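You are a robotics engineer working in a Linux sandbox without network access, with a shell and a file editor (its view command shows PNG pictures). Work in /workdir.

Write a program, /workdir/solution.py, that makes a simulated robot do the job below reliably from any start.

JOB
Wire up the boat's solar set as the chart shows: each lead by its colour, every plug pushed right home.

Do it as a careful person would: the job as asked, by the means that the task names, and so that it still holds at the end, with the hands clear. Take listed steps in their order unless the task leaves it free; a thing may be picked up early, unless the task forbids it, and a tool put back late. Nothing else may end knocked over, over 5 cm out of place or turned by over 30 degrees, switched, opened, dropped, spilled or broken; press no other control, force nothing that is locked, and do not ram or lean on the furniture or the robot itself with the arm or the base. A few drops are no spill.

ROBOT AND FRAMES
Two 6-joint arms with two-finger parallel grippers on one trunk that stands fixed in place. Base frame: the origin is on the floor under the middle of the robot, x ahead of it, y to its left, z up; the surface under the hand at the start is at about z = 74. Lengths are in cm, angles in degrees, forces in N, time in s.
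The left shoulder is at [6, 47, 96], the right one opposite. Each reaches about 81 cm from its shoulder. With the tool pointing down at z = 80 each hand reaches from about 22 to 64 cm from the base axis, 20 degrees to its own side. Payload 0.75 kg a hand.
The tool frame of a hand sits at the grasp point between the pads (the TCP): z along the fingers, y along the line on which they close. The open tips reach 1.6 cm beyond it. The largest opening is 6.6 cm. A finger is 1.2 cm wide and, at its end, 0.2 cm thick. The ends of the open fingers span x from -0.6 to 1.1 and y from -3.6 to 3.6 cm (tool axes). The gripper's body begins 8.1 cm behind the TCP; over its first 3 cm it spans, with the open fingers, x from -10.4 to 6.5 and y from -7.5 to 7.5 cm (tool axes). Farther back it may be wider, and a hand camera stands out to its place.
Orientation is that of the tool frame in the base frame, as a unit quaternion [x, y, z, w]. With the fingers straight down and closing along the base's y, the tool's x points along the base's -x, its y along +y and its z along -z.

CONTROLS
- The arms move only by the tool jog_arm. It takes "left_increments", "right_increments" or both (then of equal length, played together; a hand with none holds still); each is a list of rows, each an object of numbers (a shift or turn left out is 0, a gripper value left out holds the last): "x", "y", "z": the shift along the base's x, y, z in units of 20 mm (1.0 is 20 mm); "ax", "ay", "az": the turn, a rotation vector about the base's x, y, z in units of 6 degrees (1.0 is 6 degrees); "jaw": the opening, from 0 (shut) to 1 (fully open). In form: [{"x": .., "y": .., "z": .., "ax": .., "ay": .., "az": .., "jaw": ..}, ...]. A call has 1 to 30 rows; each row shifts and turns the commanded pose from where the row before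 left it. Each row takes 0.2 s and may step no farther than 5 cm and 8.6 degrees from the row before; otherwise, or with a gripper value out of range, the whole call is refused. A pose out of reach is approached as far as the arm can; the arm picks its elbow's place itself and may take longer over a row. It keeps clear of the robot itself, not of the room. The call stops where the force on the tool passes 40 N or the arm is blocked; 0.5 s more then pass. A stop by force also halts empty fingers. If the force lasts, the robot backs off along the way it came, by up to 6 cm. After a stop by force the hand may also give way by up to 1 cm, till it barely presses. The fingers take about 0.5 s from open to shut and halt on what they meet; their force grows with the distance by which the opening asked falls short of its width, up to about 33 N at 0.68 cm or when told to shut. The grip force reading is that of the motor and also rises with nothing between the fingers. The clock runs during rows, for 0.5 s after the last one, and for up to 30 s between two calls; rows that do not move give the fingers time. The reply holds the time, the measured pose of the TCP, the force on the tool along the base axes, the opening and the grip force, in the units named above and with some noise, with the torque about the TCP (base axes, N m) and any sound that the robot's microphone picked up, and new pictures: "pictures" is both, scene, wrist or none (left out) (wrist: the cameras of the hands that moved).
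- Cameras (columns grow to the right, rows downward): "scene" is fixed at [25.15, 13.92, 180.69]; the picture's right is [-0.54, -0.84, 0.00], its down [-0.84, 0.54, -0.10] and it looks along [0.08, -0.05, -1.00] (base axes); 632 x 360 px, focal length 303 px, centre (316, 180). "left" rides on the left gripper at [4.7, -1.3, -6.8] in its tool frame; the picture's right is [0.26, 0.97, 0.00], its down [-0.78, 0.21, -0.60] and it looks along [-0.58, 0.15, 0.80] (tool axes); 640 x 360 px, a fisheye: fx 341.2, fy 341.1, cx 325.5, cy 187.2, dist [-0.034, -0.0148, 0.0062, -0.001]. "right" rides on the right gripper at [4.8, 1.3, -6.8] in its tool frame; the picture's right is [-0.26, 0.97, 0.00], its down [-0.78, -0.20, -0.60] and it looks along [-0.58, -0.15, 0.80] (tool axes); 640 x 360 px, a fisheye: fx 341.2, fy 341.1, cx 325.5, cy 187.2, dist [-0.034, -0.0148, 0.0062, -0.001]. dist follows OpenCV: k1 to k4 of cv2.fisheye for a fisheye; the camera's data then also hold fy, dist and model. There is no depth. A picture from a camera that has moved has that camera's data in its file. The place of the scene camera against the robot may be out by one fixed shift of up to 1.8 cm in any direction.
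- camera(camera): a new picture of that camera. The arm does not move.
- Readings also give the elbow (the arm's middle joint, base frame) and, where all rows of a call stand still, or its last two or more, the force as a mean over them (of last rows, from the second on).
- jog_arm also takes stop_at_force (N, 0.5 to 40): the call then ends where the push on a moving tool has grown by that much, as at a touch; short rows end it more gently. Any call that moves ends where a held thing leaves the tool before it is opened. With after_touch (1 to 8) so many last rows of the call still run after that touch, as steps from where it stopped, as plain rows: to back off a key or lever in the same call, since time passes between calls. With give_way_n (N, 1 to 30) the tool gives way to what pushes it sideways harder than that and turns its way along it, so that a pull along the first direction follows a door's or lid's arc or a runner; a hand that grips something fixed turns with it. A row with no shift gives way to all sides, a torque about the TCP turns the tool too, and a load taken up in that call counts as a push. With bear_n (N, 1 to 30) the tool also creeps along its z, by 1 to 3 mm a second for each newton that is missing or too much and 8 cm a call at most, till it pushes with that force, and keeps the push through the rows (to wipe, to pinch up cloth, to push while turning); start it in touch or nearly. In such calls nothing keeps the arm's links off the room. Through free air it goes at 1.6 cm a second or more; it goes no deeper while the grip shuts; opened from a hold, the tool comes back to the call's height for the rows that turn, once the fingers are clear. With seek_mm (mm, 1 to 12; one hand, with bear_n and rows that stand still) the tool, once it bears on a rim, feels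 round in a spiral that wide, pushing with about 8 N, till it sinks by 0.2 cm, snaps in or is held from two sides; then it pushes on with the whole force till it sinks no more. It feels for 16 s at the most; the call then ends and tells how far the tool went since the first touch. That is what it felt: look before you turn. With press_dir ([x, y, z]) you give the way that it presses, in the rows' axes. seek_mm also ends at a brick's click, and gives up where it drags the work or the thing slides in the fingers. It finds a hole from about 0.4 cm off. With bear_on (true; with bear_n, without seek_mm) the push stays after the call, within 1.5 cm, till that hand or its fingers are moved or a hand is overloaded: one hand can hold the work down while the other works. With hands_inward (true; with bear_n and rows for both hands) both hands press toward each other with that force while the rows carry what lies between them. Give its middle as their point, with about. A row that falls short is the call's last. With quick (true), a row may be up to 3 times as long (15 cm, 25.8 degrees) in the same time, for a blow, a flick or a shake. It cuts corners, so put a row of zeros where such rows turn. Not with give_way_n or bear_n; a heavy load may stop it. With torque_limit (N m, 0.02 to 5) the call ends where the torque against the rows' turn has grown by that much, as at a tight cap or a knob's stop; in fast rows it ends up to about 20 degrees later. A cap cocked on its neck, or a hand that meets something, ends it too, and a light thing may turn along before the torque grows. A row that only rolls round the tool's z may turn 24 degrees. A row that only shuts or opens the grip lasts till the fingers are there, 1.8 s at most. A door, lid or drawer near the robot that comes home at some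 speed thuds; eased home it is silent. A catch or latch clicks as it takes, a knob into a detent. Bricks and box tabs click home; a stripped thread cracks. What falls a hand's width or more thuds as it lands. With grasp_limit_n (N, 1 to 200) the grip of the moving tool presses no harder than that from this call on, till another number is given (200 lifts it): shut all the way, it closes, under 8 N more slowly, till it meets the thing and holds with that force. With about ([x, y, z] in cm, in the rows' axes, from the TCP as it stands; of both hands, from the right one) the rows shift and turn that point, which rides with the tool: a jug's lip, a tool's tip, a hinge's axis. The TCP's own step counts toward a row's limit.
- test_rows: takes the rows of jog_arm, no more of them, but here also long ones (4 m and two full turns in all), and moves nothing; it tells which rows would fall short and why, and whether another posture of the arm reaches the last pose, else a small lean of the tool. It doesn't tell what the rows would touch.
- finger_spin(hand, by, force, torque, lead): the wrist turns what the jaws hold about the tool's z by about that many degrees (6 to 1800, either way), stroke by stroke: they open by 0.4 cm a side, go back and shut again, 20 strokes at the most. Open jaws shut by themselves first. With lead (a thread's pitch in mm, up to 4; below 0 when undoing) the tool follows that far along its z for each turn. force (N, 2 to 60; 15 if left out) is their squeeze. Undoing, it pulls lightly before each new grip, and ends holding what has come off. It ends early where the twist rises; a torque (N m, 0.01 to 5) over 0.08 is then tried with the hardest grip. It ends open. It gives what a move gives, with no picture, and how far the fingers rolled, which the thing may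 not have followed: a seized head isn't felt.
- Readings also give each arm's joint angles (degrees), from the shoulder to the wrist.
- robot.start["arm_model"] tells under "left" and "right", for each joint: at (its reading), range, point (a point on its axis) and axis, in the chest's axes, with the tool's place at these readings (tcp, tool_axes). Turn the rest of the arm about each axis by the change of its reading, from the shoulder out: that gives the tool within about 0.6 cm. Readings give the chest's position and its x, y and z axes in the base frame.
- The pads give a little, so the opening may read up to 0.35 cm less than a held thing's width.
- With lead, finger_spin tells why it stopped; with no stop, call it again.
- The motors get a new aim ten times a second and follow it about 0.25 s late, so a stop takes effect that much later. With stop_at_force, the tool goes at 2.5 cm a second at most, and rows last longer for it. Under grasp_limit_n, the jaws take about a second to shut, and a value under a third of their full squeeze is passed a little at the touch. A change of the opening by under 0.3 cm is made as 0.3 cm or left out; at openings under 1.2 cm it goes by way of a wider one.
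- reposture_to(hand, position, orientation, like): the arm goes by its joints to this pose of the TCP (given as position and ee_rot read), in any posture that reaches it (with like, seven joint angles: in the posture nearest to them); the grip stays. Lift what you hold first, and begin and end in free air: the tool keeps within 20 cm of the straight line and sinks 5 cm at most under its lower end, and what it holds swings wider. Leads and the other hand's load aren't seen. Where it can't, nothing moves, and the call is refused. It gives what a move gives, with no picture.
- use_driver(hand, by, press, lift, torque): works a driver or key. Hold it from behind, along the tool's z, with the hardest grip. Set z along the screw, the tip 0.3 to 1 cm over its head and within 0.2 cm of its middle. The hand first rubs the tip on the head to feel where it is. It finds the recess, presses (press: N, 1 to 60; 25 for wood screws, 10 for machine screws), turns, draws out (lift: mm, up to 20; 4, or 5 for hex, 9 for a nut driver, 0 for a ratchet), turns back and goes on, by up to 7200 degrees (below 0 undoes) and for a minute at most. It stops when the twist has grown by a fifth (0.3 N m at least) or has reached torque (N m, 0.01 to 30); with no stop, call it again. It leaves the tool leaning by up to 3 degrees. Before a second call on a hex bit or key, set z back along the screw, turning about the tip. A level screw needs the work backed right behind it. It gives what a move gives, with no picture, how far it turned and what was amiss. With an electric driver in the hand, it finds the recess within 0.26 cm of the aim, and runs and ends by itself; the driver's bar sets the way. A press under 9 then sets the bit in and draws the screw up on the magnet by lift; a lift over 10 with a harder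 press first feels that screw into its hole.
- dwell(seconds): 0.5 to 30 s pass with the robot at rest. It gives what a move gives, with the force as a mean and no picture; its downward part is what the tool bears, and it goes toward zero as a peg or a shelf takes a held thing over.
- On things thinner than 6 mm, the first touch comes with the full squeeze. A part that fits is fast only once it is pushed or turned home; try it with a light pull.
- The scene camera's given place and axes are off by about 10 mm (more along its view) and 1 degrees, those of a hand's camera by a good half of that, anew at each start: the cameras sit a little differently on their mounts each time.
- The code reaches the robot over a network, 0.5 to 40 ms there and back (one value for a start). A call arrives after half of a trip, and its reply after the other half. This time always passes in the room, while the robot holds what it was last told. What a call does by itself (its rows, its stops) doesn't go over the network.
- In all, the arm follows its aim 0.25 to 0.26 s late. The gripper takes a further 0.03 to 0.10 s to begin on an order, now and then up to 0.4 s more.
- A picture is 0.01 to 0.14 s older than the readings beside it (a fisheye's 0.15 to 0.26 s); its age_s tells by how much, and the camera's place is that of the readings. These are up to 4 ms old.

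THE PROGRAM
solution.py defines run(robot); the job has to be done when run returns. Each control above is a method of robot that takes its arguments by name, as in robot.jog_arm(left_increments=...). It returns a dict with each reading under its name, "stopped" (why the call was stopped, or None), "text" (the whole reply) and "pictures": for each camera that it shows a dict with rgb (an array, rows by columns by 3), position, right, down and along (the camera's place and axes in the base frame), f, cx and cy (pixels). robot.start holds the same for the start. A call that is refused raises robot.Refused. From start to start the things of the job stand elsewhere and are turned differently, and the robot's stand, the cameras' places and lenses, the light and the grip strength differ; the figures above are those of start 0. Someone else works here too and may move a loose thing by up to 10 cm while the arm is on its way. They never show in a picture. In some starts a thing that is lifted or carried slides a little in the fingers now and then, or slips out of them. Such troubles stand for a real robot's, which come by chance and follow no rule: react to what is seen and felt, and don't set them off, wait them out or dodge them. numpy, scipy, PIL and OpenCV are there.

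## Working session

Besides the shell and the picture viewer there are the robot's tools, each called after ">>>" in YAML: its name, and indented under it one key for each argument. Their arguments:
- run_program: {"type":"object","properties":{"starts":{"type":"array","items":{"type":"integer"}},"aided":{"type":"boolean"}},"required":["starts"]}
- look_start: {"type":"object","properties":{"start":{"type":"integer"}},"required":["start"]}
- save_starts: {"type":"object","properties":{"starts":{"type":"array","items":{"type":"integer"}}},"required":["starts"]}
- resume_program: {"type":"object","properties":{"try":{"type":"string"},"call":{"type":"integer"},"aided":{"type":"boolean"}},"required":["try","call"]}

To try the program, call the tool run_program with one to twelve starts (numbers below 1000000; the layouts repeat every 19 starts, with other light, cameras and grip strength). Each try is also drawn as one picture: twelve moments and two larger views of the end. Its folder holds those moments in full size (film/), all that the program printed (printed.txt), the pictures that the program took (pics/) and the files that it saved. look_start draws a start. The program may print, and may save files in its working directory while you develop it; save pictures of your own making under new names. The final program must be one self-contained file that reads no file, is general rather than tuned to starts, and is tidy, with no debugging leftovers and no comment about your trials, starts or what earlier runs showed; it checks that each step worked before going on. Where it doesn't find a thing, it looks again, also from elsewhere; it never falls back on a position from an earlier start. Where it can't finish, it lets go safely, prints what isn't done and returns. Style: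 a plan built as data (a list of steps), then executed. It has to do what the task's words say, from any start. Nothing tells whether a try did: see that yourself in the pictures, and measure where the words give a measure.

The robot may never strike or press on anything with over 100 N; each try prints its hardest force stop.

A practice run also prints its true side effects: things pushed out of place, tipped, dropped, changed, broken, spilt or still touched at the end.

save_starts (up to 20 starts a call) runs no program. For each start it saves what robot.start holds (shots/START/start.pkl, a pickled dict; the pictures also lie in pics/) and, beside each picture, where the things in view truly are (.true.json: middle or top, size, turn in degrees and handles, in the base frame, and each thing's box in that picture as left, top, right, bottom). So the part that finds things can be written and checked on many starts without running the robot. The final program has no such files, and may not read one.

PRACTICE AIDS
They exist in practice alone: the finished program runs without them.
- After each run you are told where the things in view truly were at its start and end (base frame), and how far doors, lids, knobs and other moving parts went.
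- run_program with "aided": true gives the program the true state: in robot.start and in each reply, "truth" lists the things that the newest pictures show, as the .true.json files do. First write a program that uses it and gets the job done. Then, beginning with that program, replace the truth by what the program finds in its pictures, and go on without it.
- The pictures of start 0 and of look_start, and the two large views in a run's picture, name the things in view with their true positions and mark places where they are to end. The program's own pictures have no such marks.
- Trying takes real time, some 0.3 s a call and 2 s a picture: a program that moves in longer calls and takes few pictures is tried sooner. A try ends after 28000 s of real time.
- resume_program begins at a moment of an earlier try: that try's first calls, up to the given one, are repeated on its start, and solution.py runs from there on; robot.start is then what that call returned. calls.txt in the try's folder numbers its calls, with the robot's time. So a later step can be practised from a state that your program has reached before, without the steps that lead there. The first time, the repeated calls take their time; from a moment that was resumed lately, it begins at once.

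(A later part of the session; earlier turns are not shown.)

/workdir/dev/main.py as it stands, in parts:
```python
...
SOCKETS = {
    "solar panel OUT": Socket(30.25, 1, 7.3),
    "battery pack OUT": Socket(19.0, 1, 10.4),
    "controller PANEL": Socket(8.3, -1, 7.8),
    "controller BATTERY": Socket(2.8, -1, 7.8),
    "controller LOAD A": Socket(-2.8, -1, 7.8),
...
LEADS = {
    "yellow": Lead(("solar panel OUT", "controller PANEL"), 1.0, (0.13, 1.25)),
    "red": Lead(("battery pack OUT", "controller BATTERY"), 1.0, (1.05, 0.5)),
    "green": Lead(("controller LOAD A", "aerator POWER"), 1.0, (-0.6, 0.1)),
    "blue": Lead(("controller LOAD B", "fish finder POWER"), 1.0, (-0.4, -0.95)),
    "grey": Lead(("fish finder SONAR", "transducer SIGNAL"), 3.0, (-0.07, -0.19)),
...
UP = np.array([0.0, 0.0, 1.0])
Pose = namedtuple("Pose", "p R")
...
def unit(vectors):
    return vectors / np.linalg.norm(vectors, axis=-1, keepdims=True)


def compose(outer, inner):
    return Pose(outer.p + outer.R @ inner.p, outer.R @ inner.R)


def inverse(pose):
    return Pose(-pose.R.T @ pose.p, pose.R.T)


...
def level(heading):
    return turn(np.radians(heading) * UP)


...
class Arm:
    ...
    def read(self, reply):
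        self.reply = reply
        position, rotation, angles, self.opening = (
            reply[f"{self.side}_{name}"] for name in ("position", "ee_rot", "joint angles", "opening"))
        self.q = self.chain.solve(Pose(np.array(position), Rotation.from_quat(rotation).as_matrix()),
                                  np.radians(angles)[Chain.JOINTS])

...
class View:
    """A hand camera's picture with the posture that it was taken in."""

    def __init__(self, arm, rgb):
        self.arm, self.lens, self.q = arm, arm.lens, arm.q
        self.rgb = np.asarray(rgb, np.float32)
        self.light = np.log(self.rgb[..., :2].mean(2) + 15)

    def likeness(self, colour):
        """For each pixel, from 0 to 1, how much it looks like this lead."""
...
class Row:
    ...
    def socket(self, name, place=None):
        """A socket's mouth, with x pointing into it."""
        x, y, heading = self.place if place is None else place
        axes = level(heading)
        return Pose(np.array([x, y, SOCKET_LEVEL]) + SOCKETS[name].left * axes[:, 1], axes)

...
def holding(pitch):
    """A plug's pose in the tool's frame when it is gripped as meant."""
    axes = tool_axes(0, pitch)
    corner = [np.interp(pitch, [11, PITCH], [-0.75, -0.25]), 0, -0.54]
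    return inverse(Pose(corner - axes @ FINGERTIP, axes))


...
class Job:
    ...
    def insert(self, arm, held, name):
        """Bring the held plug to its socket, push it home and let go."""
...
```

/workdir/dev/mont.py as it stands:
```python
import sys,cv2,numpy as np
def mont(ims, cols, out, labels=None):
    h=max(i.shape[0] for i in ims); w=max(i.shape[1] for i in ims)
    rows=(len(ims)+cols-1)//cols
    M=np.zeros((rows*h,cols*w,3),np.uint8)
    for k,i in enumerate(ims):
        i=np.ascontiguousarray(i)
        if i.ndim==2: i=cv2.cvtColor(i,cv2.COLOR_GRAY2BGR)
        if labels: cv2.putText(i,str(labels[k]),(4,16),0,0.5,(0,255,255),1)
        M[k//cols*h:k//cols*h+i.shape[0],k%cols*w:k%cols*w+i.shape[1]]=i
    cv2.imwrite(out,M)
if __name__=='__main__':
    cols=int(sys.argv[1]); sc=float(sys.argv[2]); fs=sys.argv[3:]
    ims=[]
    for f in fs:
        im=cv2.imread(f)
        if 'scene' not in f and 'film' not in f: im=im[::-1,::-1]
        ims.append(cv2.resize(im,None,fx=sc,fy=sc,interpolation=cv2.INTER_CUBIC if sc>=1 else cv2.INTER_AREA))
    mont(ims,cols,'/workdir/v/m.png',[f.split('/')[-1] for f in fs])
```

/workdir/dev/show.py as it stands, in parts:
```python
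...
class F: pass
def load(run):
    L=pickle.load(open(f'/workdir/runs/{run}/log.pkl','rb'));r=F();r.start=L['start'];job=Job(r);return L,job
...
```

```bash
cd /workdir && sed -n 1,5p runs/025_start7320/notes.txt | cut -c1-260; awk '/== .* connect \[.controller LOAD A/{f=1} f{print; n++} n>48{exit}' runs/025_start7320/notes.txt | cut -c1-230
```

```text
== 0 0s survey []
== 28 60s connect ['transducer SIGNAL']
  28 grip [ 38.7 -24.5] -13 r (18, 0, (0.0, 0.0, 0.0)) direct 0.5
  30 hover r sup 0.90 err [-0.45 -0.    0.02] yaw -1 tilt -0 (true [40.1, -24.7, 74.7] -13 0)
  35 near r sup 0.92 err [-0.49  0.04 -0.02] yaw -1 tilt -1 (true [40.1, -24.7, 74.7] -13 0)
== 222 398s connect ['controller LOAD A']
  222 grip [43.7  8.6] -33 l (25.0, 0, (0.0, 0.0, 0.0)) direct 0.0
  226 miss l sup 0.00 err [-0.51  0.64  0.03] yaw -54 tilt -0 (true [44.2, 8.0, 74.7] 21 0)
  226 grip [44.3  7.8] 19 l (25.0, 0, (0.0, 0.0, 0.0)) direct 0.0
  229 hover l sup 1.00 err [-0.   -0.33  0.01] yaw -0 tilt -0 (true [44.2, 8.0, 74.7] 21 0)
  234 near l sup 0.80 err [ 0.11 -0.32 -0.07] yaw 2 tilt -1 (true [44.2, 8.0, 74.7] 21 0)
  238 down [-0.12 -0.07  0.  ] [-0.  -0.1 -0.2] f [-3.1, 4.4, 1.9] op 2.31 
  239 shut [-0.07 -0.1  -0.03] [ 0.  -0.2 -0.2] f [-3.2, 4.6, 2.9] op 1.39 
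  243 held l sup 0.69 err [ 0.47 -0.22 -0.33] yaw 2 tilt 1 (true [45.0, 7.4, 78.8] -2 0) [0.3  0.16 1.67] [ 0.7 23.8  0.9]
  243 ring controller LOAD A True [-0.   -0.05 -0.06] aside 0.34 ang 1.7 roll 0 strain 0.0
  248 mouth [-0.08 -0.06 -0.04] [0.2 0.2 0. ] f [-4.3, 5.1, 0.8] op 1.39 
  249 push [-0.86 -0.01  0.  ] [-0.6  0.   0.1] f [-2.4, 2.3, -0.2] op 1.39 0 
  250 push [-0.58  0.1   0.01] [-0.4 -0.1  0. ] f [-4.7, 3.9, 1.0] op 1.39 0 
  251 push [-0.53 -0.02 -0.13] [-0.2  0.2 -0.2] f [-5.7, 6.1, 1.5] op 1.39 0 
  252 push [-0.52 -0.05 -0.12] [-0.   0.5 -0.1] f [-11.5, 4.5, 2.9] op 1.39 4 
  253 push [-0.52 -0.07 -0.12] [ 0.1  0.6 -0.2] f [-15.8, 6.8, 0.9] op 1.39 8 
  254 push [-0.54 -0.07 -0.13] [ 0.1  0.5 -0.3] f [-18.5, 5.9, 2.7] op 1.39 12 
  255 push [-0.52 -0.1  -0.13] [ 0.1  0.5 -0.3] f [-26.8, 9.5, 4.9] op 1.39 16 
  256 push [-0.52 -0.12 -0.13] [ 0.2  0.6 -0.2] f [-31.7, 10.4, 4.9] op 1.39 20 
  257 push [-0.48 -0.17 -0.15] [ 0.4  0.5 -0.3] f [-33.2, 8.3, 4.6] op 1.39 24 
   !! call 258 stopped in row 2 (left hand): the arm was blocked; the commanded pose is now the measured one []
  258 push [-0.5  -0.05 -0.14] [ 0.5  0.6 -0.3] f [-1.1, 1.2, 0.8] op 1.39 28 
   !! call 259 stopped in row 4 (left hand): the arm was blocked; the commanded pose is now the measured one []
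  259 push [ 0.21  0.21 -0.  ] [0.7 0.1 0.2] f [-0.2, 2.2, 1.1] op 1.39 32 
   !! call 260 stopped in row 4 (left hand): the force on the tool passed its limit at 40 N (the readings are from after the stop); the commanded pose is now the measured one []
  260 push [ 0.4   0.16 -0.02] [1.2 0.5 0.1] f [0.0, 1.3, 0.5] op 1.39 32 
   !! call 261 stopped in row 4 (left hand): the arm was blocked; the commanded pose is now the measured one []
  261 push [ 0.4   0.16 -0.03] [1.3 0.5 0. ] f [-1.3, 2.1, 1.0] op 1.39 32 
   !! call 263 stopped in row 6 (left hand): the force on the tool passed its limit at 40 N (the readings are from after the stop); the commanded pose is now the measured one []
PRINT 263 connect controller LOAD A: stopped in row 6 (left hand): the force on the tool passed its limit at 40 N (the readings are from after the stop); the commanded pose is now the measured one
  263 lay l [40.03  7.17 74.74]
   !! call 264 stopped in row 4 (left hand): the force on the tool passed its limit at 40 N (the readings are from after the stop); the commanded pose is now the measured one []
  270 search l [35.12 13.05 90.  ] 0
  273 search l [34.95  2.05 90.  ] 0
  276 search l [24.12 13.22 90.  ] 0
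  279 search l [23.95  2.22 90.  ] 0
  282 search l [35.29 24.05 90.  ] 0
  286 search r [34.78 -8.95 90.  ] 0
  290 search l [24.29 24.22 90.  ] 0
  294 search r [23.78 -8.78 90.  ] 0
  298 search l [35.46 35.05 90.  ] 0
  302 search r [ 34.61 -19.95  90.  ] 0
  306 search l [24.46 35.22 90.  ] 0
  310 search r [ 23.61 -19.78  90.  ] 0
PRINT 310 connect controller LOAD A: no loose green plug is to be seen
  317 search l [35.06 13.03 90.  ] 0
  320 search l [34.91  2.03 90.  ] 0
  323 search l [24.06 13.18 90.  ] 0
  326 search l [23.91  2.18 90.  ] 0
```

```bash
cd /workdir && grep -E ' held | ring ' runs/025_start7320/notes.txt | cut -c1-170; cat dev/zoom.py; python3 - <<'E'
import sys,pickle
sys.path.insert(0,'dev')
from main import *
print(holding(25).p,holding(18).p)
L=pickle.load(open('runs/025_start7320/log.pkl','rb'))
for n in range(256,266):
    c=L['calls'][n-1]; r=c[2]
    print(n,c[0],len(c[1].get('left_increments',[])),np.round(r['left_position'],2),r['left_force'],r['left_opening'],r['left_grip_force'],r['time'],[x for x in r['text'].split('\n') if 'heard' in x or 'back' in x])
E
```

```text
  45 held r sup 0.62 err [-0.78 -0.2  -0.01] yaw -2 tilt 0 (true [44.5, -31.7, 78.6] 1 0) [ 0.39 -0.02  1.22] [-0.2 17.9 -0.7]
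  45 ring transducer SIGNAL False [0. 0. 0.] aside 0.30 ang 0.5 roll 0 strain 0.0
  47 held r sup 0.60 err [-0.71 -0.14 -0.03] yaw -2 tilt 0 (true [44.3, -30.9, 78.0] 2 0) [ 0.36 -0.03  1.26] [-0.4 17.8 -0.7]
  47 ring transducer SIGNAL True [ 0.    0.02 -0.03] aside 0.06 ang 0.2 roll 0 strain 0.0
  90 held r sup 0.62 err [-0.63 -0.16 -0.09] yaw -2 tilt -1 (true [44.3, -21.4, 78.4] 0 1) [ 0.4  -0.02  1.2 ] [-0.2 17.8 -0.6]
  90 ring fish finder SONAR False [0. 0. 0.] aside 0.03 ang 0.7 roll 0 strain 0.0
  92 held r sup 0.60 err [-0.52 -0.11 -0.08] yaw -2 tilt -0 (true [44.4, -20.9, 78.1] 0 0) [ 0.39 -0.05  1.23] [-0.4 17.5 -1.3]
  92 ring fish finder SONAR True [ 0.    0.05 -0.02] aside 0.09 ang 0.8 roll 0 strain 0.0
  133 held r sup 0.73 err [-0.42 -0.12 -0.09] yaw -2 tilt 0 (true [45.3, -15.8, 78.5] 1 0) [ 0.52 -0.05  1.26] [-0.1 24.7 -0.5]
  133 ring fish finder POWER True [ 0.    0.04 -0.02] aside 0.12 ang 0.6 roll 0 strain 0.0
  169 held r sup 0.73 err [-0.18 -0.02 -0.04] yaw -1 tilt -3 (true [44.9, 1.7, 78.4] 0 3) [ 0.76 -0.03  1.18] [-0.2 24.4 -0.4]
  169 ring controller LOAD B False [0. 0. 0.] aside 0.09 ang 0.7 roll 20 strain 0.0
  171 held r sup 0.74 err [-0.2   0.01  0.03] yaw -2 tilt -2 (true [45.2, 2.3, 78.4] 1 2) [ 0.77 -0.03  1.16] [-0.4 24.  -0.7]
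  171 ring controller LOAD B True [ 0.    0.05 -0.  ] aside 0.09 ang 0.6 roll 20 strain 0.0
  206 held r sup 0.72 err [-0.26 -0.08 -0.13] yaw -1 tilt -1 (true [45.3, -6.8, 78.5] -1 1) [ 0.52 -0.04  1.64] [-0.  24.6 -0.8]
  206 ring aerator POWER True [ 0.    0.01 -0.04] aside 0.20 ang 0.9 roll 0 strain 0.0
  243 held l sup 0.69 err [ 0.47 -0.22 -0.33] yaw 2 tilt 1 (true [45.0, 7.4, 78.8] -2 0) [0.3  0.16 1.67] [ 0.7 23.8  0.9]
  243 ring controller LOAD A True [-0.   -0.05 -0.06] aside 0.34 ang 1.7 roll 0 strain 0.0
  661 held l sup 0.88 err [ 0.28 -0.35 -0.11] yaw 1 tilt -1 (true [44.9, 13.2, 78.4] 1 1) [0.5  0.09 1.21] [ 0.5 17.6  1.5]
  661 ring controller BATTERY False [0. 0. 0.] aside 0.12 ang 1.6 roll 0 strain 0.0
  663 held l sup 0.94 err [ 0.24 -0.33 -0.17] yaw 1 tilt -0 (true [45.1, 12.3, 78.2] -1 1) [0.51 0.1  1.2 ] [ 0.9 17.4  2.3]
  663 ring controller BATTERY True [-0.   -0.07  0.08] aside 0.11 ang 0.9 roll 0 strain 0.0
  678 held l sup 0.92 err [ 0.23 -0.32 -0.17] yaw 2 tilt 0 (true [44.9, 12.7, 78.8] -2 0) [0.53 0.1  1.18] [ 1.2 17.3  2.5]
  678 ring controller BATTERY True [-0.   -0.01  0.04] aside 0.04 ang 0.4 roll 0 strain 0.0
  712 held l sup 0.78 err [ 0.28 -0.38 -0.1 ] yaw 1 tilt 0 (true [45.3, 29.3, 78.4] 0 0) [0.29 0.1  1.26] [ 0.5 17.8  1.2]
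  712 ring battery pack OUT True [-0.   -0.02  0.02] aside 0.13 ang 1.3 roll 0 strain 0.0
  746 held l sup 0.77 err [ 0.22 -0.31 -0.04] yaw 1 tilt -3 (true [45.2, 18.4, 78.4] 0 5) [0.44 0.09 1.27] [ 0.6 15.9  1.5]
  746 ring controller PANEL True [-0.   -0.02  0.02] aside 0.10 ang 2.6 roll 0 strain 0.0
  782 held l sup 0.66 err [ 0.38 -0.38 -0.02] yaw 2 tilt -0 (true [45.3, 40.4, 78.5] -1 1) [0.25 0.12 1.47] [ 0.7 17.7  1.2]
  782 ring solar panel OUT True [0.   0.04 0.01] aside 0.09 ang 1.4 roll 0 strain 0.0
import sys
sys.path.insert(0,'/workdir/dev')
from show import *
ims=[];lab=[]
for a in sys.argv[2:]:
    if 'start' in a: L,job=load(a);E={e['n']:e for e in L['ev']};run=a;continue
    e=E[int(a)];v=view_of(L,job,e);p=Pose(*e['plug']);c=v.pixels(p.p).astype(int)
    x0=int(np.clip(c[0]-80,0,480));y0=int(np.clip(c[1]-70,0,200))
    ims.append(np.ascontiguousarray(draw(v,p,3,(x0,y0,x0+160,y0+160))));lab.append(run[4:]+' '+a)
mont(ims,int(sys.argv[1]),'/workdir/v/m.png',lab)
[0.54520919 0.         1.21624836] [0.35760256 0.         1.24093798]
256 jog_arm 2 [47.6   7.04 80.05] [-31.7, 10.4, 4.9] 1.39 33.3 279.7 []
257 jog_arm 2 [47.64  6.99 80.03] [-33.2, 8.3, 4.6] 1.39 33.2 280.6 []
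258 jog_arm 2 [47.62  7.11 80.04] [-1.1, 1.2, 0.8] 1.39 32.9 281.6 []
259 jog_arm 4 [48.33  7.36 80.19] [-0.2, 2.2, 1.1] 1.39 33.4 283.2 []
260 jog_arm 4 [48.53  7.32 80.17] [0.0, 1.3, 0.5] 1.39 33.4 284.6 []
261 jog_arm 4 [48.53  7.32 80.17] [-1.3, 2.1, 1.0] 1.39 33.2 286.1 []
262 jog_arm 1 [48.53  7.32 80.18] [-2.5, 4.7, -7.5] 1.39 33.1 286.8 []
263 jog_arm 7 [48.08  7.43 80.39] [-4.0, 3.8, 0.3] 1.39 33.4 288.4 []
264 jog_arm 4 [47.87  7.52 80.48] [-1.3, 1.4, -3.2] 1.41 32.7 290.0 []
265 jog_arm 1 [47.87  7.49 80.5 ] [-1.1, 3.6, -8.0] 1.41 33.9 290.7 []
```

```bash
cd /workdir && python3 dev/zoom.py 4 025_start7320 234 243 206 782
```

```text
(no output)
```

View /workdir/v/m.png

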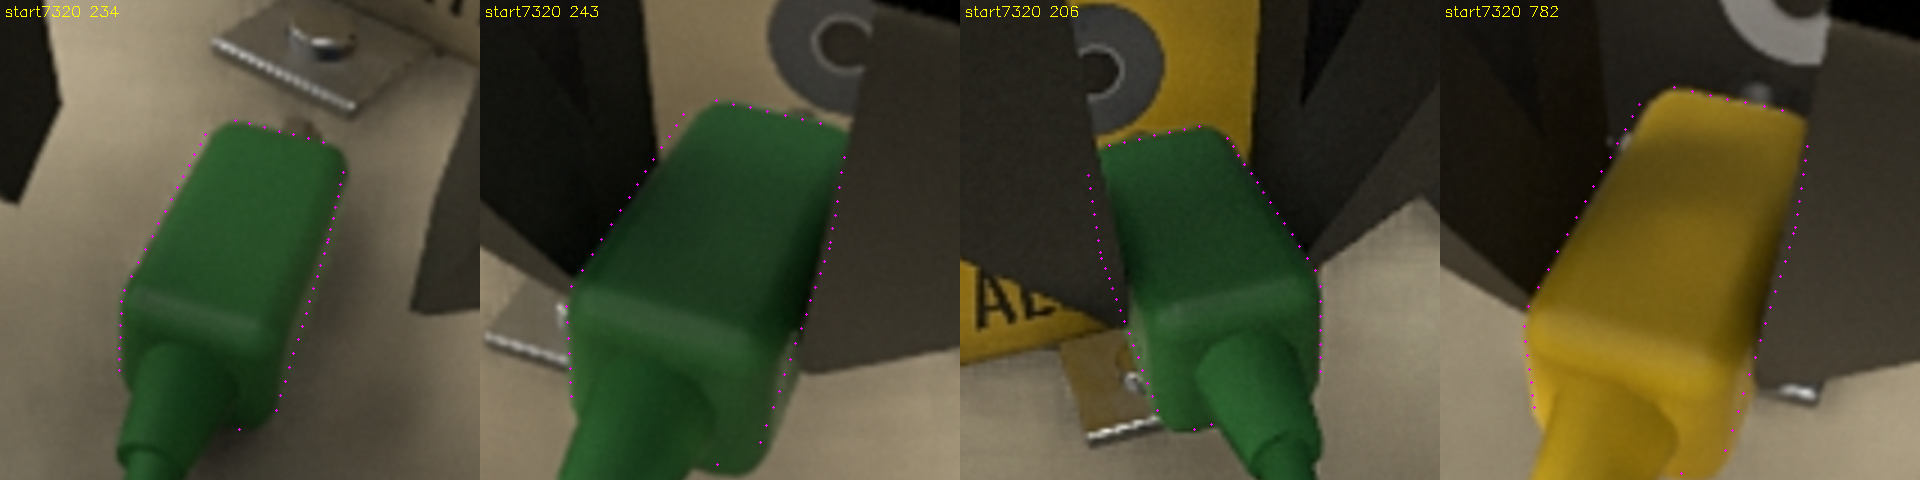

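```bash
cd /workdir && cat dev/t_held4.py; ls -d runs/0{17,18,19,20,21,25}_* | tr '\n' ' '; echo; awk '/== .* connect \[.aerator/{f=1} f{print; n++} n>18{exit}' runs/025_start7320/notes.txt | grep -E 'push|mouth' | cut -c1-130; nproc; free -g | head -2
```

```text
import sys,glob,pickle,os
sys.path.insert(0,'/workdir/dev')
from show import *
np.set_printoptions(suppress=True,precision=2,linewidth=200)
def cases():
    if os.path.exists('/workdir/v/held.pkl') and len(sys.argv)<2: return pickle.load(open('/workdir/v/held.pkl','rb'))
    C=[]
    for run in sorted(os.path.basename(r) for r in glob.glob('/workdir/runs/0[1-9][0-9]_*') if os.path.exists(r+'/log.pkl') and r.split('/')[-1][:3] in ('013','015','017','019','020','021','022')):
        L,job=load(run);ev=L['ev']
        for a,b in zip(ev,ev[1:]):
            if a['tag']=='near' and b['tag']=='held' and b['truth'] and a['truth']:
                arm=job.arms[a['side']=='right'];arm.errors=a['errors'];arm.read(L['calls'][a['n']+3][2]);tool=arm.pose
                pitch=np.degrees(np.arcsin(tool.R[:,2]@unit(np.cross(tool.R[:,1],UP))));pitch=min((25,18,11),key=lambda p:abs(p-pitch))
                h=compose(inverse(tool),Pose(*a['plug']));held=Pose(h.p*[1,0,1],holding(pitch).R)
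                arm.read(L['calls'][a['n']+4][2]);t2=arm.pose;h2=compose(inverse(t2),Pose(*a['plug']))
                C.append(dict(run=run,a=a,b=b,held=tuple(held),held2=tuple(h2),rgb=L['calls'][b['n']-1][2]['pictures'][b['side']]['rgb'],start={k:v for k,v in L['start'].items()}))
    pickle.dump(C,open('/workdir/v/held.pkl','wb'));return C
def variants(view,like,before):
    out={}
    out['tight']=fit_plug(view,like,before,[0.1,0.04,0.05,0.5,0.5,0.5])
    def best(gs,sp): return max((fit_plug(view,like,compose(before,Pose(np.array([s,0,-d]),turn([0,np.radians(t),0]))),sp) for s,d,t in gs),key=lambda x:x[1])
    out['shift']=best(product((0,-.5,.5),(0,.4),(0,)),[0.4,0.04,0.3,0.5,1,0.5])
    out['loose']=best(product((0,-.5,.5),(0,.4),(0,12,-12)),[0.4,0.04,0.3,0.5,6,0.5])
    return out
if __name__=='__main__':
    R=[];jobs={}
    for c in cases():
        if c['run'] not in jobs: r=F();r.start=c['start'];jobs[c['run']]=Job(r)
        job=jobs[c['run']];b=c['b'];arm=job.arms[b['side']=='right'];arm.errors=b['errors'];arm.q=b['q'];v=View(arm,c['rgb']);like=v.likeness(b['colour'])
        o=variants(v,like,compose(arm.pose,Pose(*c['held'])));pin=LEADS[b['colour']].pin;t=b['truth']
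        ttip=t['centre'][2]+np.sin(np.radians(t['tilt']-90))*(1.5+(pin+1)/2-0.0)
        row={k:(p.p[2]+p.R[2,0]*(1.49+pin)-ttip,s,np.degrees(np.arcsin(p.R[2,0]))-(t['tilt']-90)) for k,(p,s) in o.items()}
        R.append((c['run'],b['n'],b['colour'],row))
    pickle.dump(R,open('/workdir/v/held_res.pkl','wb'))
    for k in ('tight','shift','loose'):
        for g in (0,1):
            e=np.array([r[3][k][0] for r in R if (r[2]=='grey')==g]);print(k,'grey' if g else 'col',len(e),'mean %.2f sd %.2f'%(e.mean(),e.std()),np.sort(np.abs(e))[-4:])
    for r in R:
        if r[3]['loose'][1]>r[3]['tight'][1]+0.1 or abs(r[3]['tight'][0])>0.25: print(r[:3],{k:np.round(v,2).tolist() for k,v in r[3].items()})
runs/017_start19 runs/017_start21 runs/017_start22 runs/017_start25 runs/017_start27 runs/017_start28 runs/017_start29 runs/017_start33 runs/018_start27 runs/019_start28 runs/019_start40 runs/020_start101 runs/020_start102 runs/020_start103 runs/020_start104 runs/020_start105 runs/020_start106 runs/020_start107 runs/020_start108 runs/020_start109 runs/020_start110 runs/020_start46 runs/020_start65 runs/021_start122 runs/021_start141 runs/021_start46 runs/021_start65 runs/025_start24680 runs/025_start51234 runs/025_start7320 
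  211 mouth [0.02 0.14 0.05] [-0.2  0.1 -0.2] f [-3.9, -4.0, -0.1] op 1.39 
  212 push [-0.91  0.04  0.07] [-0.1 -0.   0.3] f [-2.9, -3.3, 0.5] op 1.39 0 
  213 push [-0.91  0.   -0.1 ] [-0.2  0.2  0.3] f [-7.6, -6.5, 3.1] op 1.39 0 
  214 push [-0.74 -0.05 -0.1 ] [-0.3 -0.1  0.4] f [-7.8, -4.1, 1.6] op 1.39 4 
  215 push [-0.64 -0.06 -0.11] [-0.3 -0.1  0.3] f [-12.3, -7.1, 2.9] op 1.39 4 
  216 push [-0.46 -0.08 -0.09] [-0.4  0.1  0.6] f [-15.6, -8.6, 3.0] op 1.39 8 
  217 push [-0.44 -0.08 -0.08] [-0.5  0.4  0.4] f [-16.7, -11.1, 3.2] op 1.39 8 
  218 push [-0.42 -0.11 -0.08] [-0.6  0.3  0.3] f [-17.6, -8.2, 1.3] op 1.39 12 
  219 push [-0.01 -0.15 -0.08] [-0.  -0.   0.4] f [-15.8, -2.0, -1.9] op 1.39 16 SNAP
2
               total        used        free      shared  buff/cache   available
Mem:               3           0           3           0           0           3
```

```bash
cd /workdir && python3 - <<'E'
import glob,re,numpy as np,collections
np.set_printoptions(suppress=True,precision=2,linewidth=180)
rows=[]
for f in sorted(glob.glob('runs/02[015]_*/notes.txt')+glob.glob('runs/017_*/notes.txt')):
    T=open(f).read().split('\n');cur=None
    for l in T:
        m=re.match(r"== \d+ \S+ (\w+) \['(.*)'\]",l)
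        if m: act,name=m[1],m[2];cur=None
        if ' mouth ' in l: cur=[]
        elif ' push ' in l and cur is not None and act=='connect':
            v=np.array(re.findall(r'\[([^\]]*)\]',l)[0].split(),float);F=int(l.replace('SNAP','').split()[-1])
            cur.append((v[0],F))
            if 'SNAP' in l: rows.append((name,cur[-2][0],cur[-1][0],F,f));cur=None
for grey in (0,1):
    R=[r for r in rows if (r[0] in('transducer SIGNAL','fish finder SONAR'))==grey]
    a=np.array([r[1:4] for r in R]);print('grey' if grey else 'short',len(R))
    for i,n in enumerate(('before snap','after snap','force')): print('  ',n,np.percentile(a[:,i],[0,1,5,25,50,75,95,99,100]))
    print('  ',collections.Counter(a[:,2].astype(int).tolist()))
E
```

```text
short 214
   before snap [-0.56 -0.49 -0.45 -0.37 -0.32 -0.27 -0.17 -0.1  -0.02]
   after snap [-0.16 -0.11 -0.05  0.01  0.05  0.11  0.17  0.24  0.33]
   force [ 8. 12. 12. 16. 16. 16. 20. 20. 24.]
   Counter({16: 139, 20: 41, 12: 32, 24: 1, 8: 1})
grey 54
   before snap [-0.68 -0.65 -0.6  -0.49 -0.34 -0.22 -0.14 -0.07 -0.03]
   after snap [-0.13 -0.11 -0.09 -0.04  0.01  0.06  0.19  0.33  0.39]
   force [12.  12.  12.  16.  16.  20.  22.8 32.  32. ]
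   Counter({16: 27, 12: 12, 20: 12, 32: 2, 28: 1})
```

```bash
cd /workdir && cat > dev/t_held5.py <<'E'
import sys,glob,pickle,os,re
sys.path.insert(0,'/workdir/dev')
from show import *
np.set_printoptions(suppress=True,precision=2,linewidth=200)
def build(prefixes):
    C=[]
    for run in sorted(os.path.basename(r) for r in glob.glob('/workdir/runs/0[1-9][0-9]_*') if os.path.exists(r+'/log.pkl') and r.split('/')[-1][:3] in prefixes):
        L,job=load(run);ev=L['ev'];start={k:v for k,v in L['start'].items()};start['pictures']={k:{**v,'rgb':None} for k,v in start['pictures'].items()}
        names={int(m[1]):(m[2],m[3]=='True') for m in re.finditer(r'(\d+) ring (.*?) (True|False)',open(f'/workdir/runs/{run}/notes.txt').read())}
        near=None
        for e in ev:
            if e['tag']=='near': near=e;first=True
            if e['tag']=='held' and near and e['truth'] and near['truth'] and e['n'] in names and e['n']-near['n']<16:
                a,b=near,e
                arm=job.arms[a['side']=='right'];arm.errors=a['errors'];arm.read(L['calls'][a['n']+3][2]);tool=arm.pose
                pitch=np.degrees(np.arcsin(tool.R[:,2]@unit(np.cross(tool.R[:,1],UP))));pitch=min((25,18,11),key=lambda p:abs(p-pitch))
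                h=compose(inverse(tool),Pose(*a['plug']));held=Pose(h.p*[1,0,1],holding(pitch).R)
                C.append(dict(run=run,a=a,b=b,held=tuple(held),tool=tuple(tool),name=names[e['n']][0],first=first,opening=L['calls'][b['n']-1][2][b['side']+'_opening'],
                              rgb=cv2.imencode('.png',L['calls'][b['n']-1][2]['pictures'][b['side']]['rgb'])[1],start=start));first=False
    return C
jobs={}
def view_for(c):
    if c['run'] not in jobs: r=F();r.start=c['start'];jobs[c['run']]=Job(r)
    job=jobs[c['run']];b=c['b'];arm=job.arms[b['side']=='right'];arm.errors=b['errors'];arm.q=b['q'];arm.opening=c['opening'];job.row.place=b['place']
    return job,View(arm,cv2.imdecode(c['rgb'],1))
if __name__=='__main__':
    C=build(sys.argv[1:]);pickle.dump(C,open('/workdir/v/held5.pkl','wb'));print(len(C))
E
python3 dev/t_held5.py 017 020 021 025 && python3 - <<'E'
import sys,pickle
sys.path.insert(0,'/workdir/dev')
from t_held5 import *
C=pickle.load(open('/workdir/v/held5.pkl','rb'))
D=[]
for c in C:
    if not c['first']: continue
    job,v=view_for(c);a,b=c['a'],c['b'];t0=Pose(*c['tool']);t1=v.arm.pose;pin=LEADS[b['colour']].pin
    d=(np.array(b['truth']['centre'])-t1.p)@t1.R-(np.array(a['truth']['centre'])-t0.p)@t0.R
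    est=compose(inverse(t1),Pose(*b['plug']));e=est.p-c['held'][0]
    D.append((c['run'],b['n'],b['colour'],d,e,b['truth']['tilt']-90,b['sup']))
d=np.array([x[3] for x in D]);print(len(D),'true shift median',np.median(d,0),'mad',1.48*np.median(abs(d-np.median(d,0)),0))
for x in D:
    if np.hypot(*x[3][[0,2]])>0.38 or np.hypot(*x[4][[0,2]])>0.25: print(x[0][4:],x[1],x[2],'true',x[3][[0,2]],'est',x[4][[0,2]],'tilt',x[5],'%.2f'%x[6])
E
```

```text
Traceback (most recent call last):
  File "/workdir/dev/t_held5.py", line 27, in <module>
    C=build(sys.argv[1:]);pickle.dump(C,open('/workdir/v/held5.pkl','wb'));print(len(C))
  File "/workdir/dev/t_held5.py", line 18, in build
    C.append(dict(run=run,a=a,b=b,held=tuple(held),tool=tuple(tool),name=names[e['n']][0],first=first,opening=L['calls'][b['n']-1][2][b['side']+'_opening'],
                                                                                                              ~~~~~~~~~~~~~~~~~~~~~~~^^^^^^^^^^^^^^^^^^^^^^
KeyError: 'right_opening'
```

```bash
cd /workdir && sed -i "s/opening=L\['calls'\]\[b\['n'\]-1\]\[2\]/opening=L['calls'][b['n']-2][2]/" dev/t_held5.py && python3 dev/t_held5.py 017 020 021 025 && python3 - <<'E'
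import sys,pickle
sys.path.insert(0,'/workdir/dev')
from t_held5 import *
C=pickle.load(open('/workdir/v/held5.pkl','rb'))
D=[]
for c in C:
    if not c['first']: continue
    job,v=view_for(c);a,b=c['a'],c['b'];t0=Pose(*c['tool']);t1=v.arm.pose;pin=LEADS[b['colour']].pin
    d=(np.array(b['truth']['centre'])-t1.p)@t1.R-(np.array(a['truth']['centre'])-t0.p)@t0.R
    est=compose(inverse(t1),Pose(*b['plug']));e=est.p-c['held'][0]
    D.append((c['run'],b['n'],b['colour'],d,e,b['truth']['tilt']-90,b['sup']))
d=np.array([x[3] for x in D]);print(len(D),'true shift median',np.median(d,0),'mad',1.48*np.median(abs(d-np.median(d,0)),0))
for x in D:
    if np.hypot(*x[3][[0,2]])>0.38 or np.hypot(*x[4][[0,2]])>0.25: print(x[0][4:],x[1],x[2],'true',x[3][[0,2]],'est',x[4][[0,2]],'tilt',x[5],'%.2f'%x[6])
E
```

```text
301
270 true shift median [-0.04  0.02 -0.08] mad [0.22 0.19 0.11]
start19 224 green true [-0.12 -0.17] est [-0.17  0.19] tilt 1 0.82
start19 263 green true [-0.01 -0.08] est [-0.41 -0.02] tilt -4 0.78
start19 400 yellow true [ 0.23 -0.31] est [-0.07  0.01] tilt 2 0.94
start21 46 grey true [ 0.36 -0.12] est [-0.03 -0.01] tilt 0 0.76
start21 88 grey true [-0.42  0.07] est [-0.05  0.02] tilt 0 0.82
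start21 163 blue true [-0.35 -0.22] est [ 0.01 -0.01] tilt 0 0.92
start21 232 green true [-0.41  0.14] est [-0.08 -0.01] tilt 1 0.98
start21 300 red true [-0.46  0.11] est [-0.07 -0.05] tilt 1 0.98
start21 370 yellow true [-0.96  0.17] est [-0.02 -0.05] tilt 0 0.94
start25 446 yellow true [-0.39  0.03] est [-0.03 -0.09] tilt 0 0.98
start27 46 grey true [ 0.45 -0.28] est [-0.02 -0.02] tilt 1 0.74
start27 127 blue true [-0.61 -0.14] est [-0.02  0.02] tilt 0 1.00
start27 163 blue true [ 0.47 -0.25] est [-0.06  0.01] tilt 0 0.90
start27 230 green true [-0.52  0.35] est [ 0.   -0.02] tilt 0 0.80
start27 623 yellow true [-0.42  0.01] est [-0.08  0.04] tilt 0 0.96
start28 84 grey true [-0.14 -0.15] est [-0.26  0.02] tilt -1 0.80
start29 236 green true [ 0.03 -0.38] est [-0.1 -0. ] tilt 0 0.86
start29 378 yellow true [ 0.47 -0.3 ] est [ 0.01 -0.03] tilt 0 0.96
start33 164 green true [-0.41 -0.19] est [-0.03  0.02] tilt 0 0.94
start33 376 yellow true [-0.6   0.13] est [-0.11  0.04] tilt 1 0.96
start102 166 green true [-0.04 -0.45] est [-0.13 -0.28] tilt 2 0.83
start103 46 grey true [ 0.47 -0.14] est [ 0.   -0.02] tilt 0 0.82
start103 126 blue true [-0.51 -0.2 ] est [-0.03  0.01] tilt 0 1.00
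start103 163 blue true [ 0.31 -0.24] est [-0.02 -0.07] tilt 0 0.94
start103 235 green true [-0.62  0.09] est [-0.1  -0.15] tilt 2 0.77
start103 389 yellow true [-0.86  0.11] est [-0.15  0.01] tilt 1 0.84
start104 128 blue true [-0.07 -0.43] est [-0.34 -0.12] tilt 5 0.88
start105 381 yellow true [ 0.4  -0.22] est [ 0.01 -0.03] tilt 0 1.00
start108 339 grey true [ 0.23 -0.07] est [ 0.05 -0.3 ] tilt -10 0.69
start109 166 green true [-0.38 -0.22] est [-0.01 -0.04] tilt 0 0.88
start109 315 red true [-0.38  0.06] est [-0.04 -0.04] tilt 0 0.90
start109 387 yellow true [-0.52  0.15] est [ 0.02 -0.05] tilt 1 0.94
start46 46 grey true [ 0.46 -0.21] est [-0.09  0.02] tilt 2 0.80
start46 89 grey true [-0.42  0.03] est [-0.06  0.05] tilt 0 0.78
start46 129 blue true [-0.7  -0.09] est [-0.03  0.05] tilt 0 0.94
start46 167 blue true [ 0.51 -0.29] est [-0.07 -0.01] tilt 1 1.00
start46 241 green true [-0.7   0.21] est [-0.1  -0.04] tilt 0 0.90
start46 360 yellow true [-0.31  0.23] est [0.14 0.24] tilt -7 0.77
start46 394 yellow true [-0.72  0.08] est [-0.08 -0.01] tilt 0 0.90
start65 46 grey true [ 0.39 -0.28] est [-0.05 -0.02] tilt 1 0.80
start65 135 blue true [-0.61 -0.16] est [-0.    0.01] tilt 0 0.96
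start65 172 blue true [ 0.42 -0.28] est [-0.05 -0.02] tilt 1 0.96
start65 243 green true [-0.65  0.23] est [-0.01 -0.02] tilt 0 0.90
start65 363 yellow true [-0.53  0.03] est [ 0.04 -0.13] tilt -6 0.75
start65 398 yellow true [-0.82  0.18] est [-0.1   0.01] tilt 2 0.94
start122 46 grey true [ 0.46 -0.19] est [-0.05 -0.01] tilt 1 0.82
start122 131 blue true [-0.57 -0.22] est [-0.06 -0.03] tilt 1 0.94
start122 170 blue true [ 0.48 -0.28] est [-0.03 -0.01] tilt 0 0.80
start122 240 green true [-0.55  0.18] est [-0.06 -0.03] tilt 1 0.86
start122 346 yellow true [-0.14  0.1 ] est [0.22 0.28] tilt -5 0.83
start122 380 yellow true [-0.9   0.16] est [-0.11 -0.01] tilt 1 0.92
start141 46 grey true [ 0.43 -0.23] est [-0.02 -0.01] tilt 1 0.74
start141 132 blue true [-0.53 -0.12] est [-0.02  0.03] tilt 0 0.82
start141 169 blue true [ 0.44 -0.26] est [-0.01  0.01] tilt 0 0.82
start141 238 green true [-0.64  0.32] est [-0.02 -0.05] tilt 0 0.84
start141 412 yellow true [-0.77  0.12] est [-0.09  0.11] tilt 1 0.93
start46 46 grey true [ 0.45 -0.25] est [-0.08  0.02] tilt 1 0.84
start46 132 blue true [-0.72 -0.15] est [-0.04  0.03] tilt 0 0.92
start46 170 blue true [ 0.53 -0.39] est [-0.14 -0.04] tilt 0 0.98
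start46 243 green true [-0.64  0.17] est [-0.01 -0.1 ] tilt 1 0.80
start46 381 yellow true [-0.77  0.18] est [0.02 0.01] tilt 1 0.84
start65 46 grey true [ 0.54 -0.21] est [ 0.03 -0.03] tilt 0 0.82
start65 128 blue true [-0.65 -0.2 ] est [-0.06 -0.03] tilt 2 0.98
start65 166 blue true [ 0.41 -0.24] est [-0.04 -0.04] tilt 1 0.96
start65 236 green true [-0.64  0.17] est [-0.08 -0.07] tilt 0 0.86
start65 342 yellow true [-0.39  0.12] est [0.1  0.08] tilt -4 0.88
start65 375 yellow true [-0.78  0.14] est [-0.08  0.01] tilt 0 0.96
start24680 92 grey true [-0.21 -0.24] est [-0.35  0.13] tilt -1 0.57
start24680 325 red true [ 0.29 -0.32] est [-0.02 -0.05] tilt 0 0.90
start51234 399 yellow true [ 0.34 -0.17] est [-0.08  0.06] tilt 0 0.83
start7320 243 green true [ 0.17 -0.15] est [-0.17  0.29] tilt 0 0.69
```

```bash
cd /workdir && cat > dev/t_held6.py <<'E'
import sys,pickle
sys.path.insert(0,'/workdir/dev')
from t_held5 import *
import main
C=pickle.load(open('/workdir/v/held5.pkl','rb'))
def rel(c,job,v,plug):
    b=c['b'];t=b['truth'];pin=LEADS[b['colour']].pin
    s=job.row.socket(c['name']);pl=b['place']
    true_s=np.array([round(pl[0]/5)*5,round((pl[1]-.2)/5)*5+.2+SOCKETS[c['name']].left,78.48])
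    yaw,tilt=np.radians(t['yaw']+90),np.radians(t['tilt']-90)
    if np.cos(yaw)<0: yaw+=np.pi
    ax=np.array([np.cos(yaw)*np.cos(tilt),np.sin(yaw)*np.cos(tilt),np.sin(tilt)])
    ttip=t['centre']+ax*(1.49+pin-(pin-1)/2)
    tip=plug.p+plug.R[:,0]*(1.49+pin)
    Rr=level(pl[2])
    return (tip-s.p)@Rr-(ttip-true_s)
def report(name,E):
    E=np.array(E);g=np.array([c['b']['colour']=='grey' for c in C])
    for k in (0,1):
        e=E[g==k];print(name,'grey' if k else 'col ',len(e),'mean',e.mean(0),'sd',e.std(0),'worst z',np.sort(np.abs(e[:,2]-np.median(e[:,2])))[-5:])
if __name__=='__main__':
    E0=[];E1=[]
    for c in C:
        job,v=view_for(c);E0.append(rel(c,job,v,Pose(*c['b']['plug'])));E1.append(rel(c,job,v,compose(v.arm.pose,Pose(*c['held']))))
    report('logged',E0);report('as taken',E1)
    for c,e,e1 in zip(C,E0,E1):
        if np.hypot(*e[1:])>0.27: print(c['run'],c['b']['n'],c['b']['side'],c['b']['colour'],e,e1,'%.2f'%c['b']['sup'])
E
python3 dev/t_held6.py
```

```text
logged col  238 mean [ 0.1   0.02 -0.09] sd [0.09 0.07 0.07] worst z [0.18 0.19 0.22 0.24 0.31]
logged grey 63 mean [ 0.05  0.   -0.04] sd [0.08 0.09 0.11] worst z [0.15 0.19 0.19 0.4  0.46]
as taken col  238 mean [ 0.06  0.   -0.12] sd [0.07 0.07 0.12] worst z [0.45 0.45 0.5  0.59 0.65]
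as taken grey 63 mean [ 0.01  0.06 -0.06] sd [0.08 0.08 0.13] worst z [0.17 0.19 0.19 0.58 0.61]
017_start19 400 left yellow [ 0.14  0.13 -0.26] [ 0.07  0.05 -0.29] 0.94
017_start25 86 right grey [-0.03  0.17  0.41] [-0.09  0.26 -0.25] 0.92
017_start25 88 right grey [-0.06  0.13  0.35] [-0.14  0.21 -0.27] 0.78
020_start104 128 left blue [ 0.42 -0.   -0.33] [ 0.17 -0.12 -0.57] 0.88
021_start141 412 left yellow [ 0.18  0.1  -0.26] [ 0.05  0.02 -0.21] 0.93
025_start24680 48 right grey [ 0.15 -0.25 -0.17] [-0.05  0.05 -0.03] 0.53
025_start24680 94 right grey [ 0.32 -0.3  -0.11] [-0.11  0.11 -0.17] 0.72
025_start7320 243 left green [ 0.45  0.21 -0.27] [ 0.17  0.   -0.14] 0.69
```

```bash
cd /workdir && python3 dev/zoom.py 4 025_start24680 46 48 92 94 017_start25 86 020_start104 128 017_start19 400 021_start141 412
```

```text
(no output)
```

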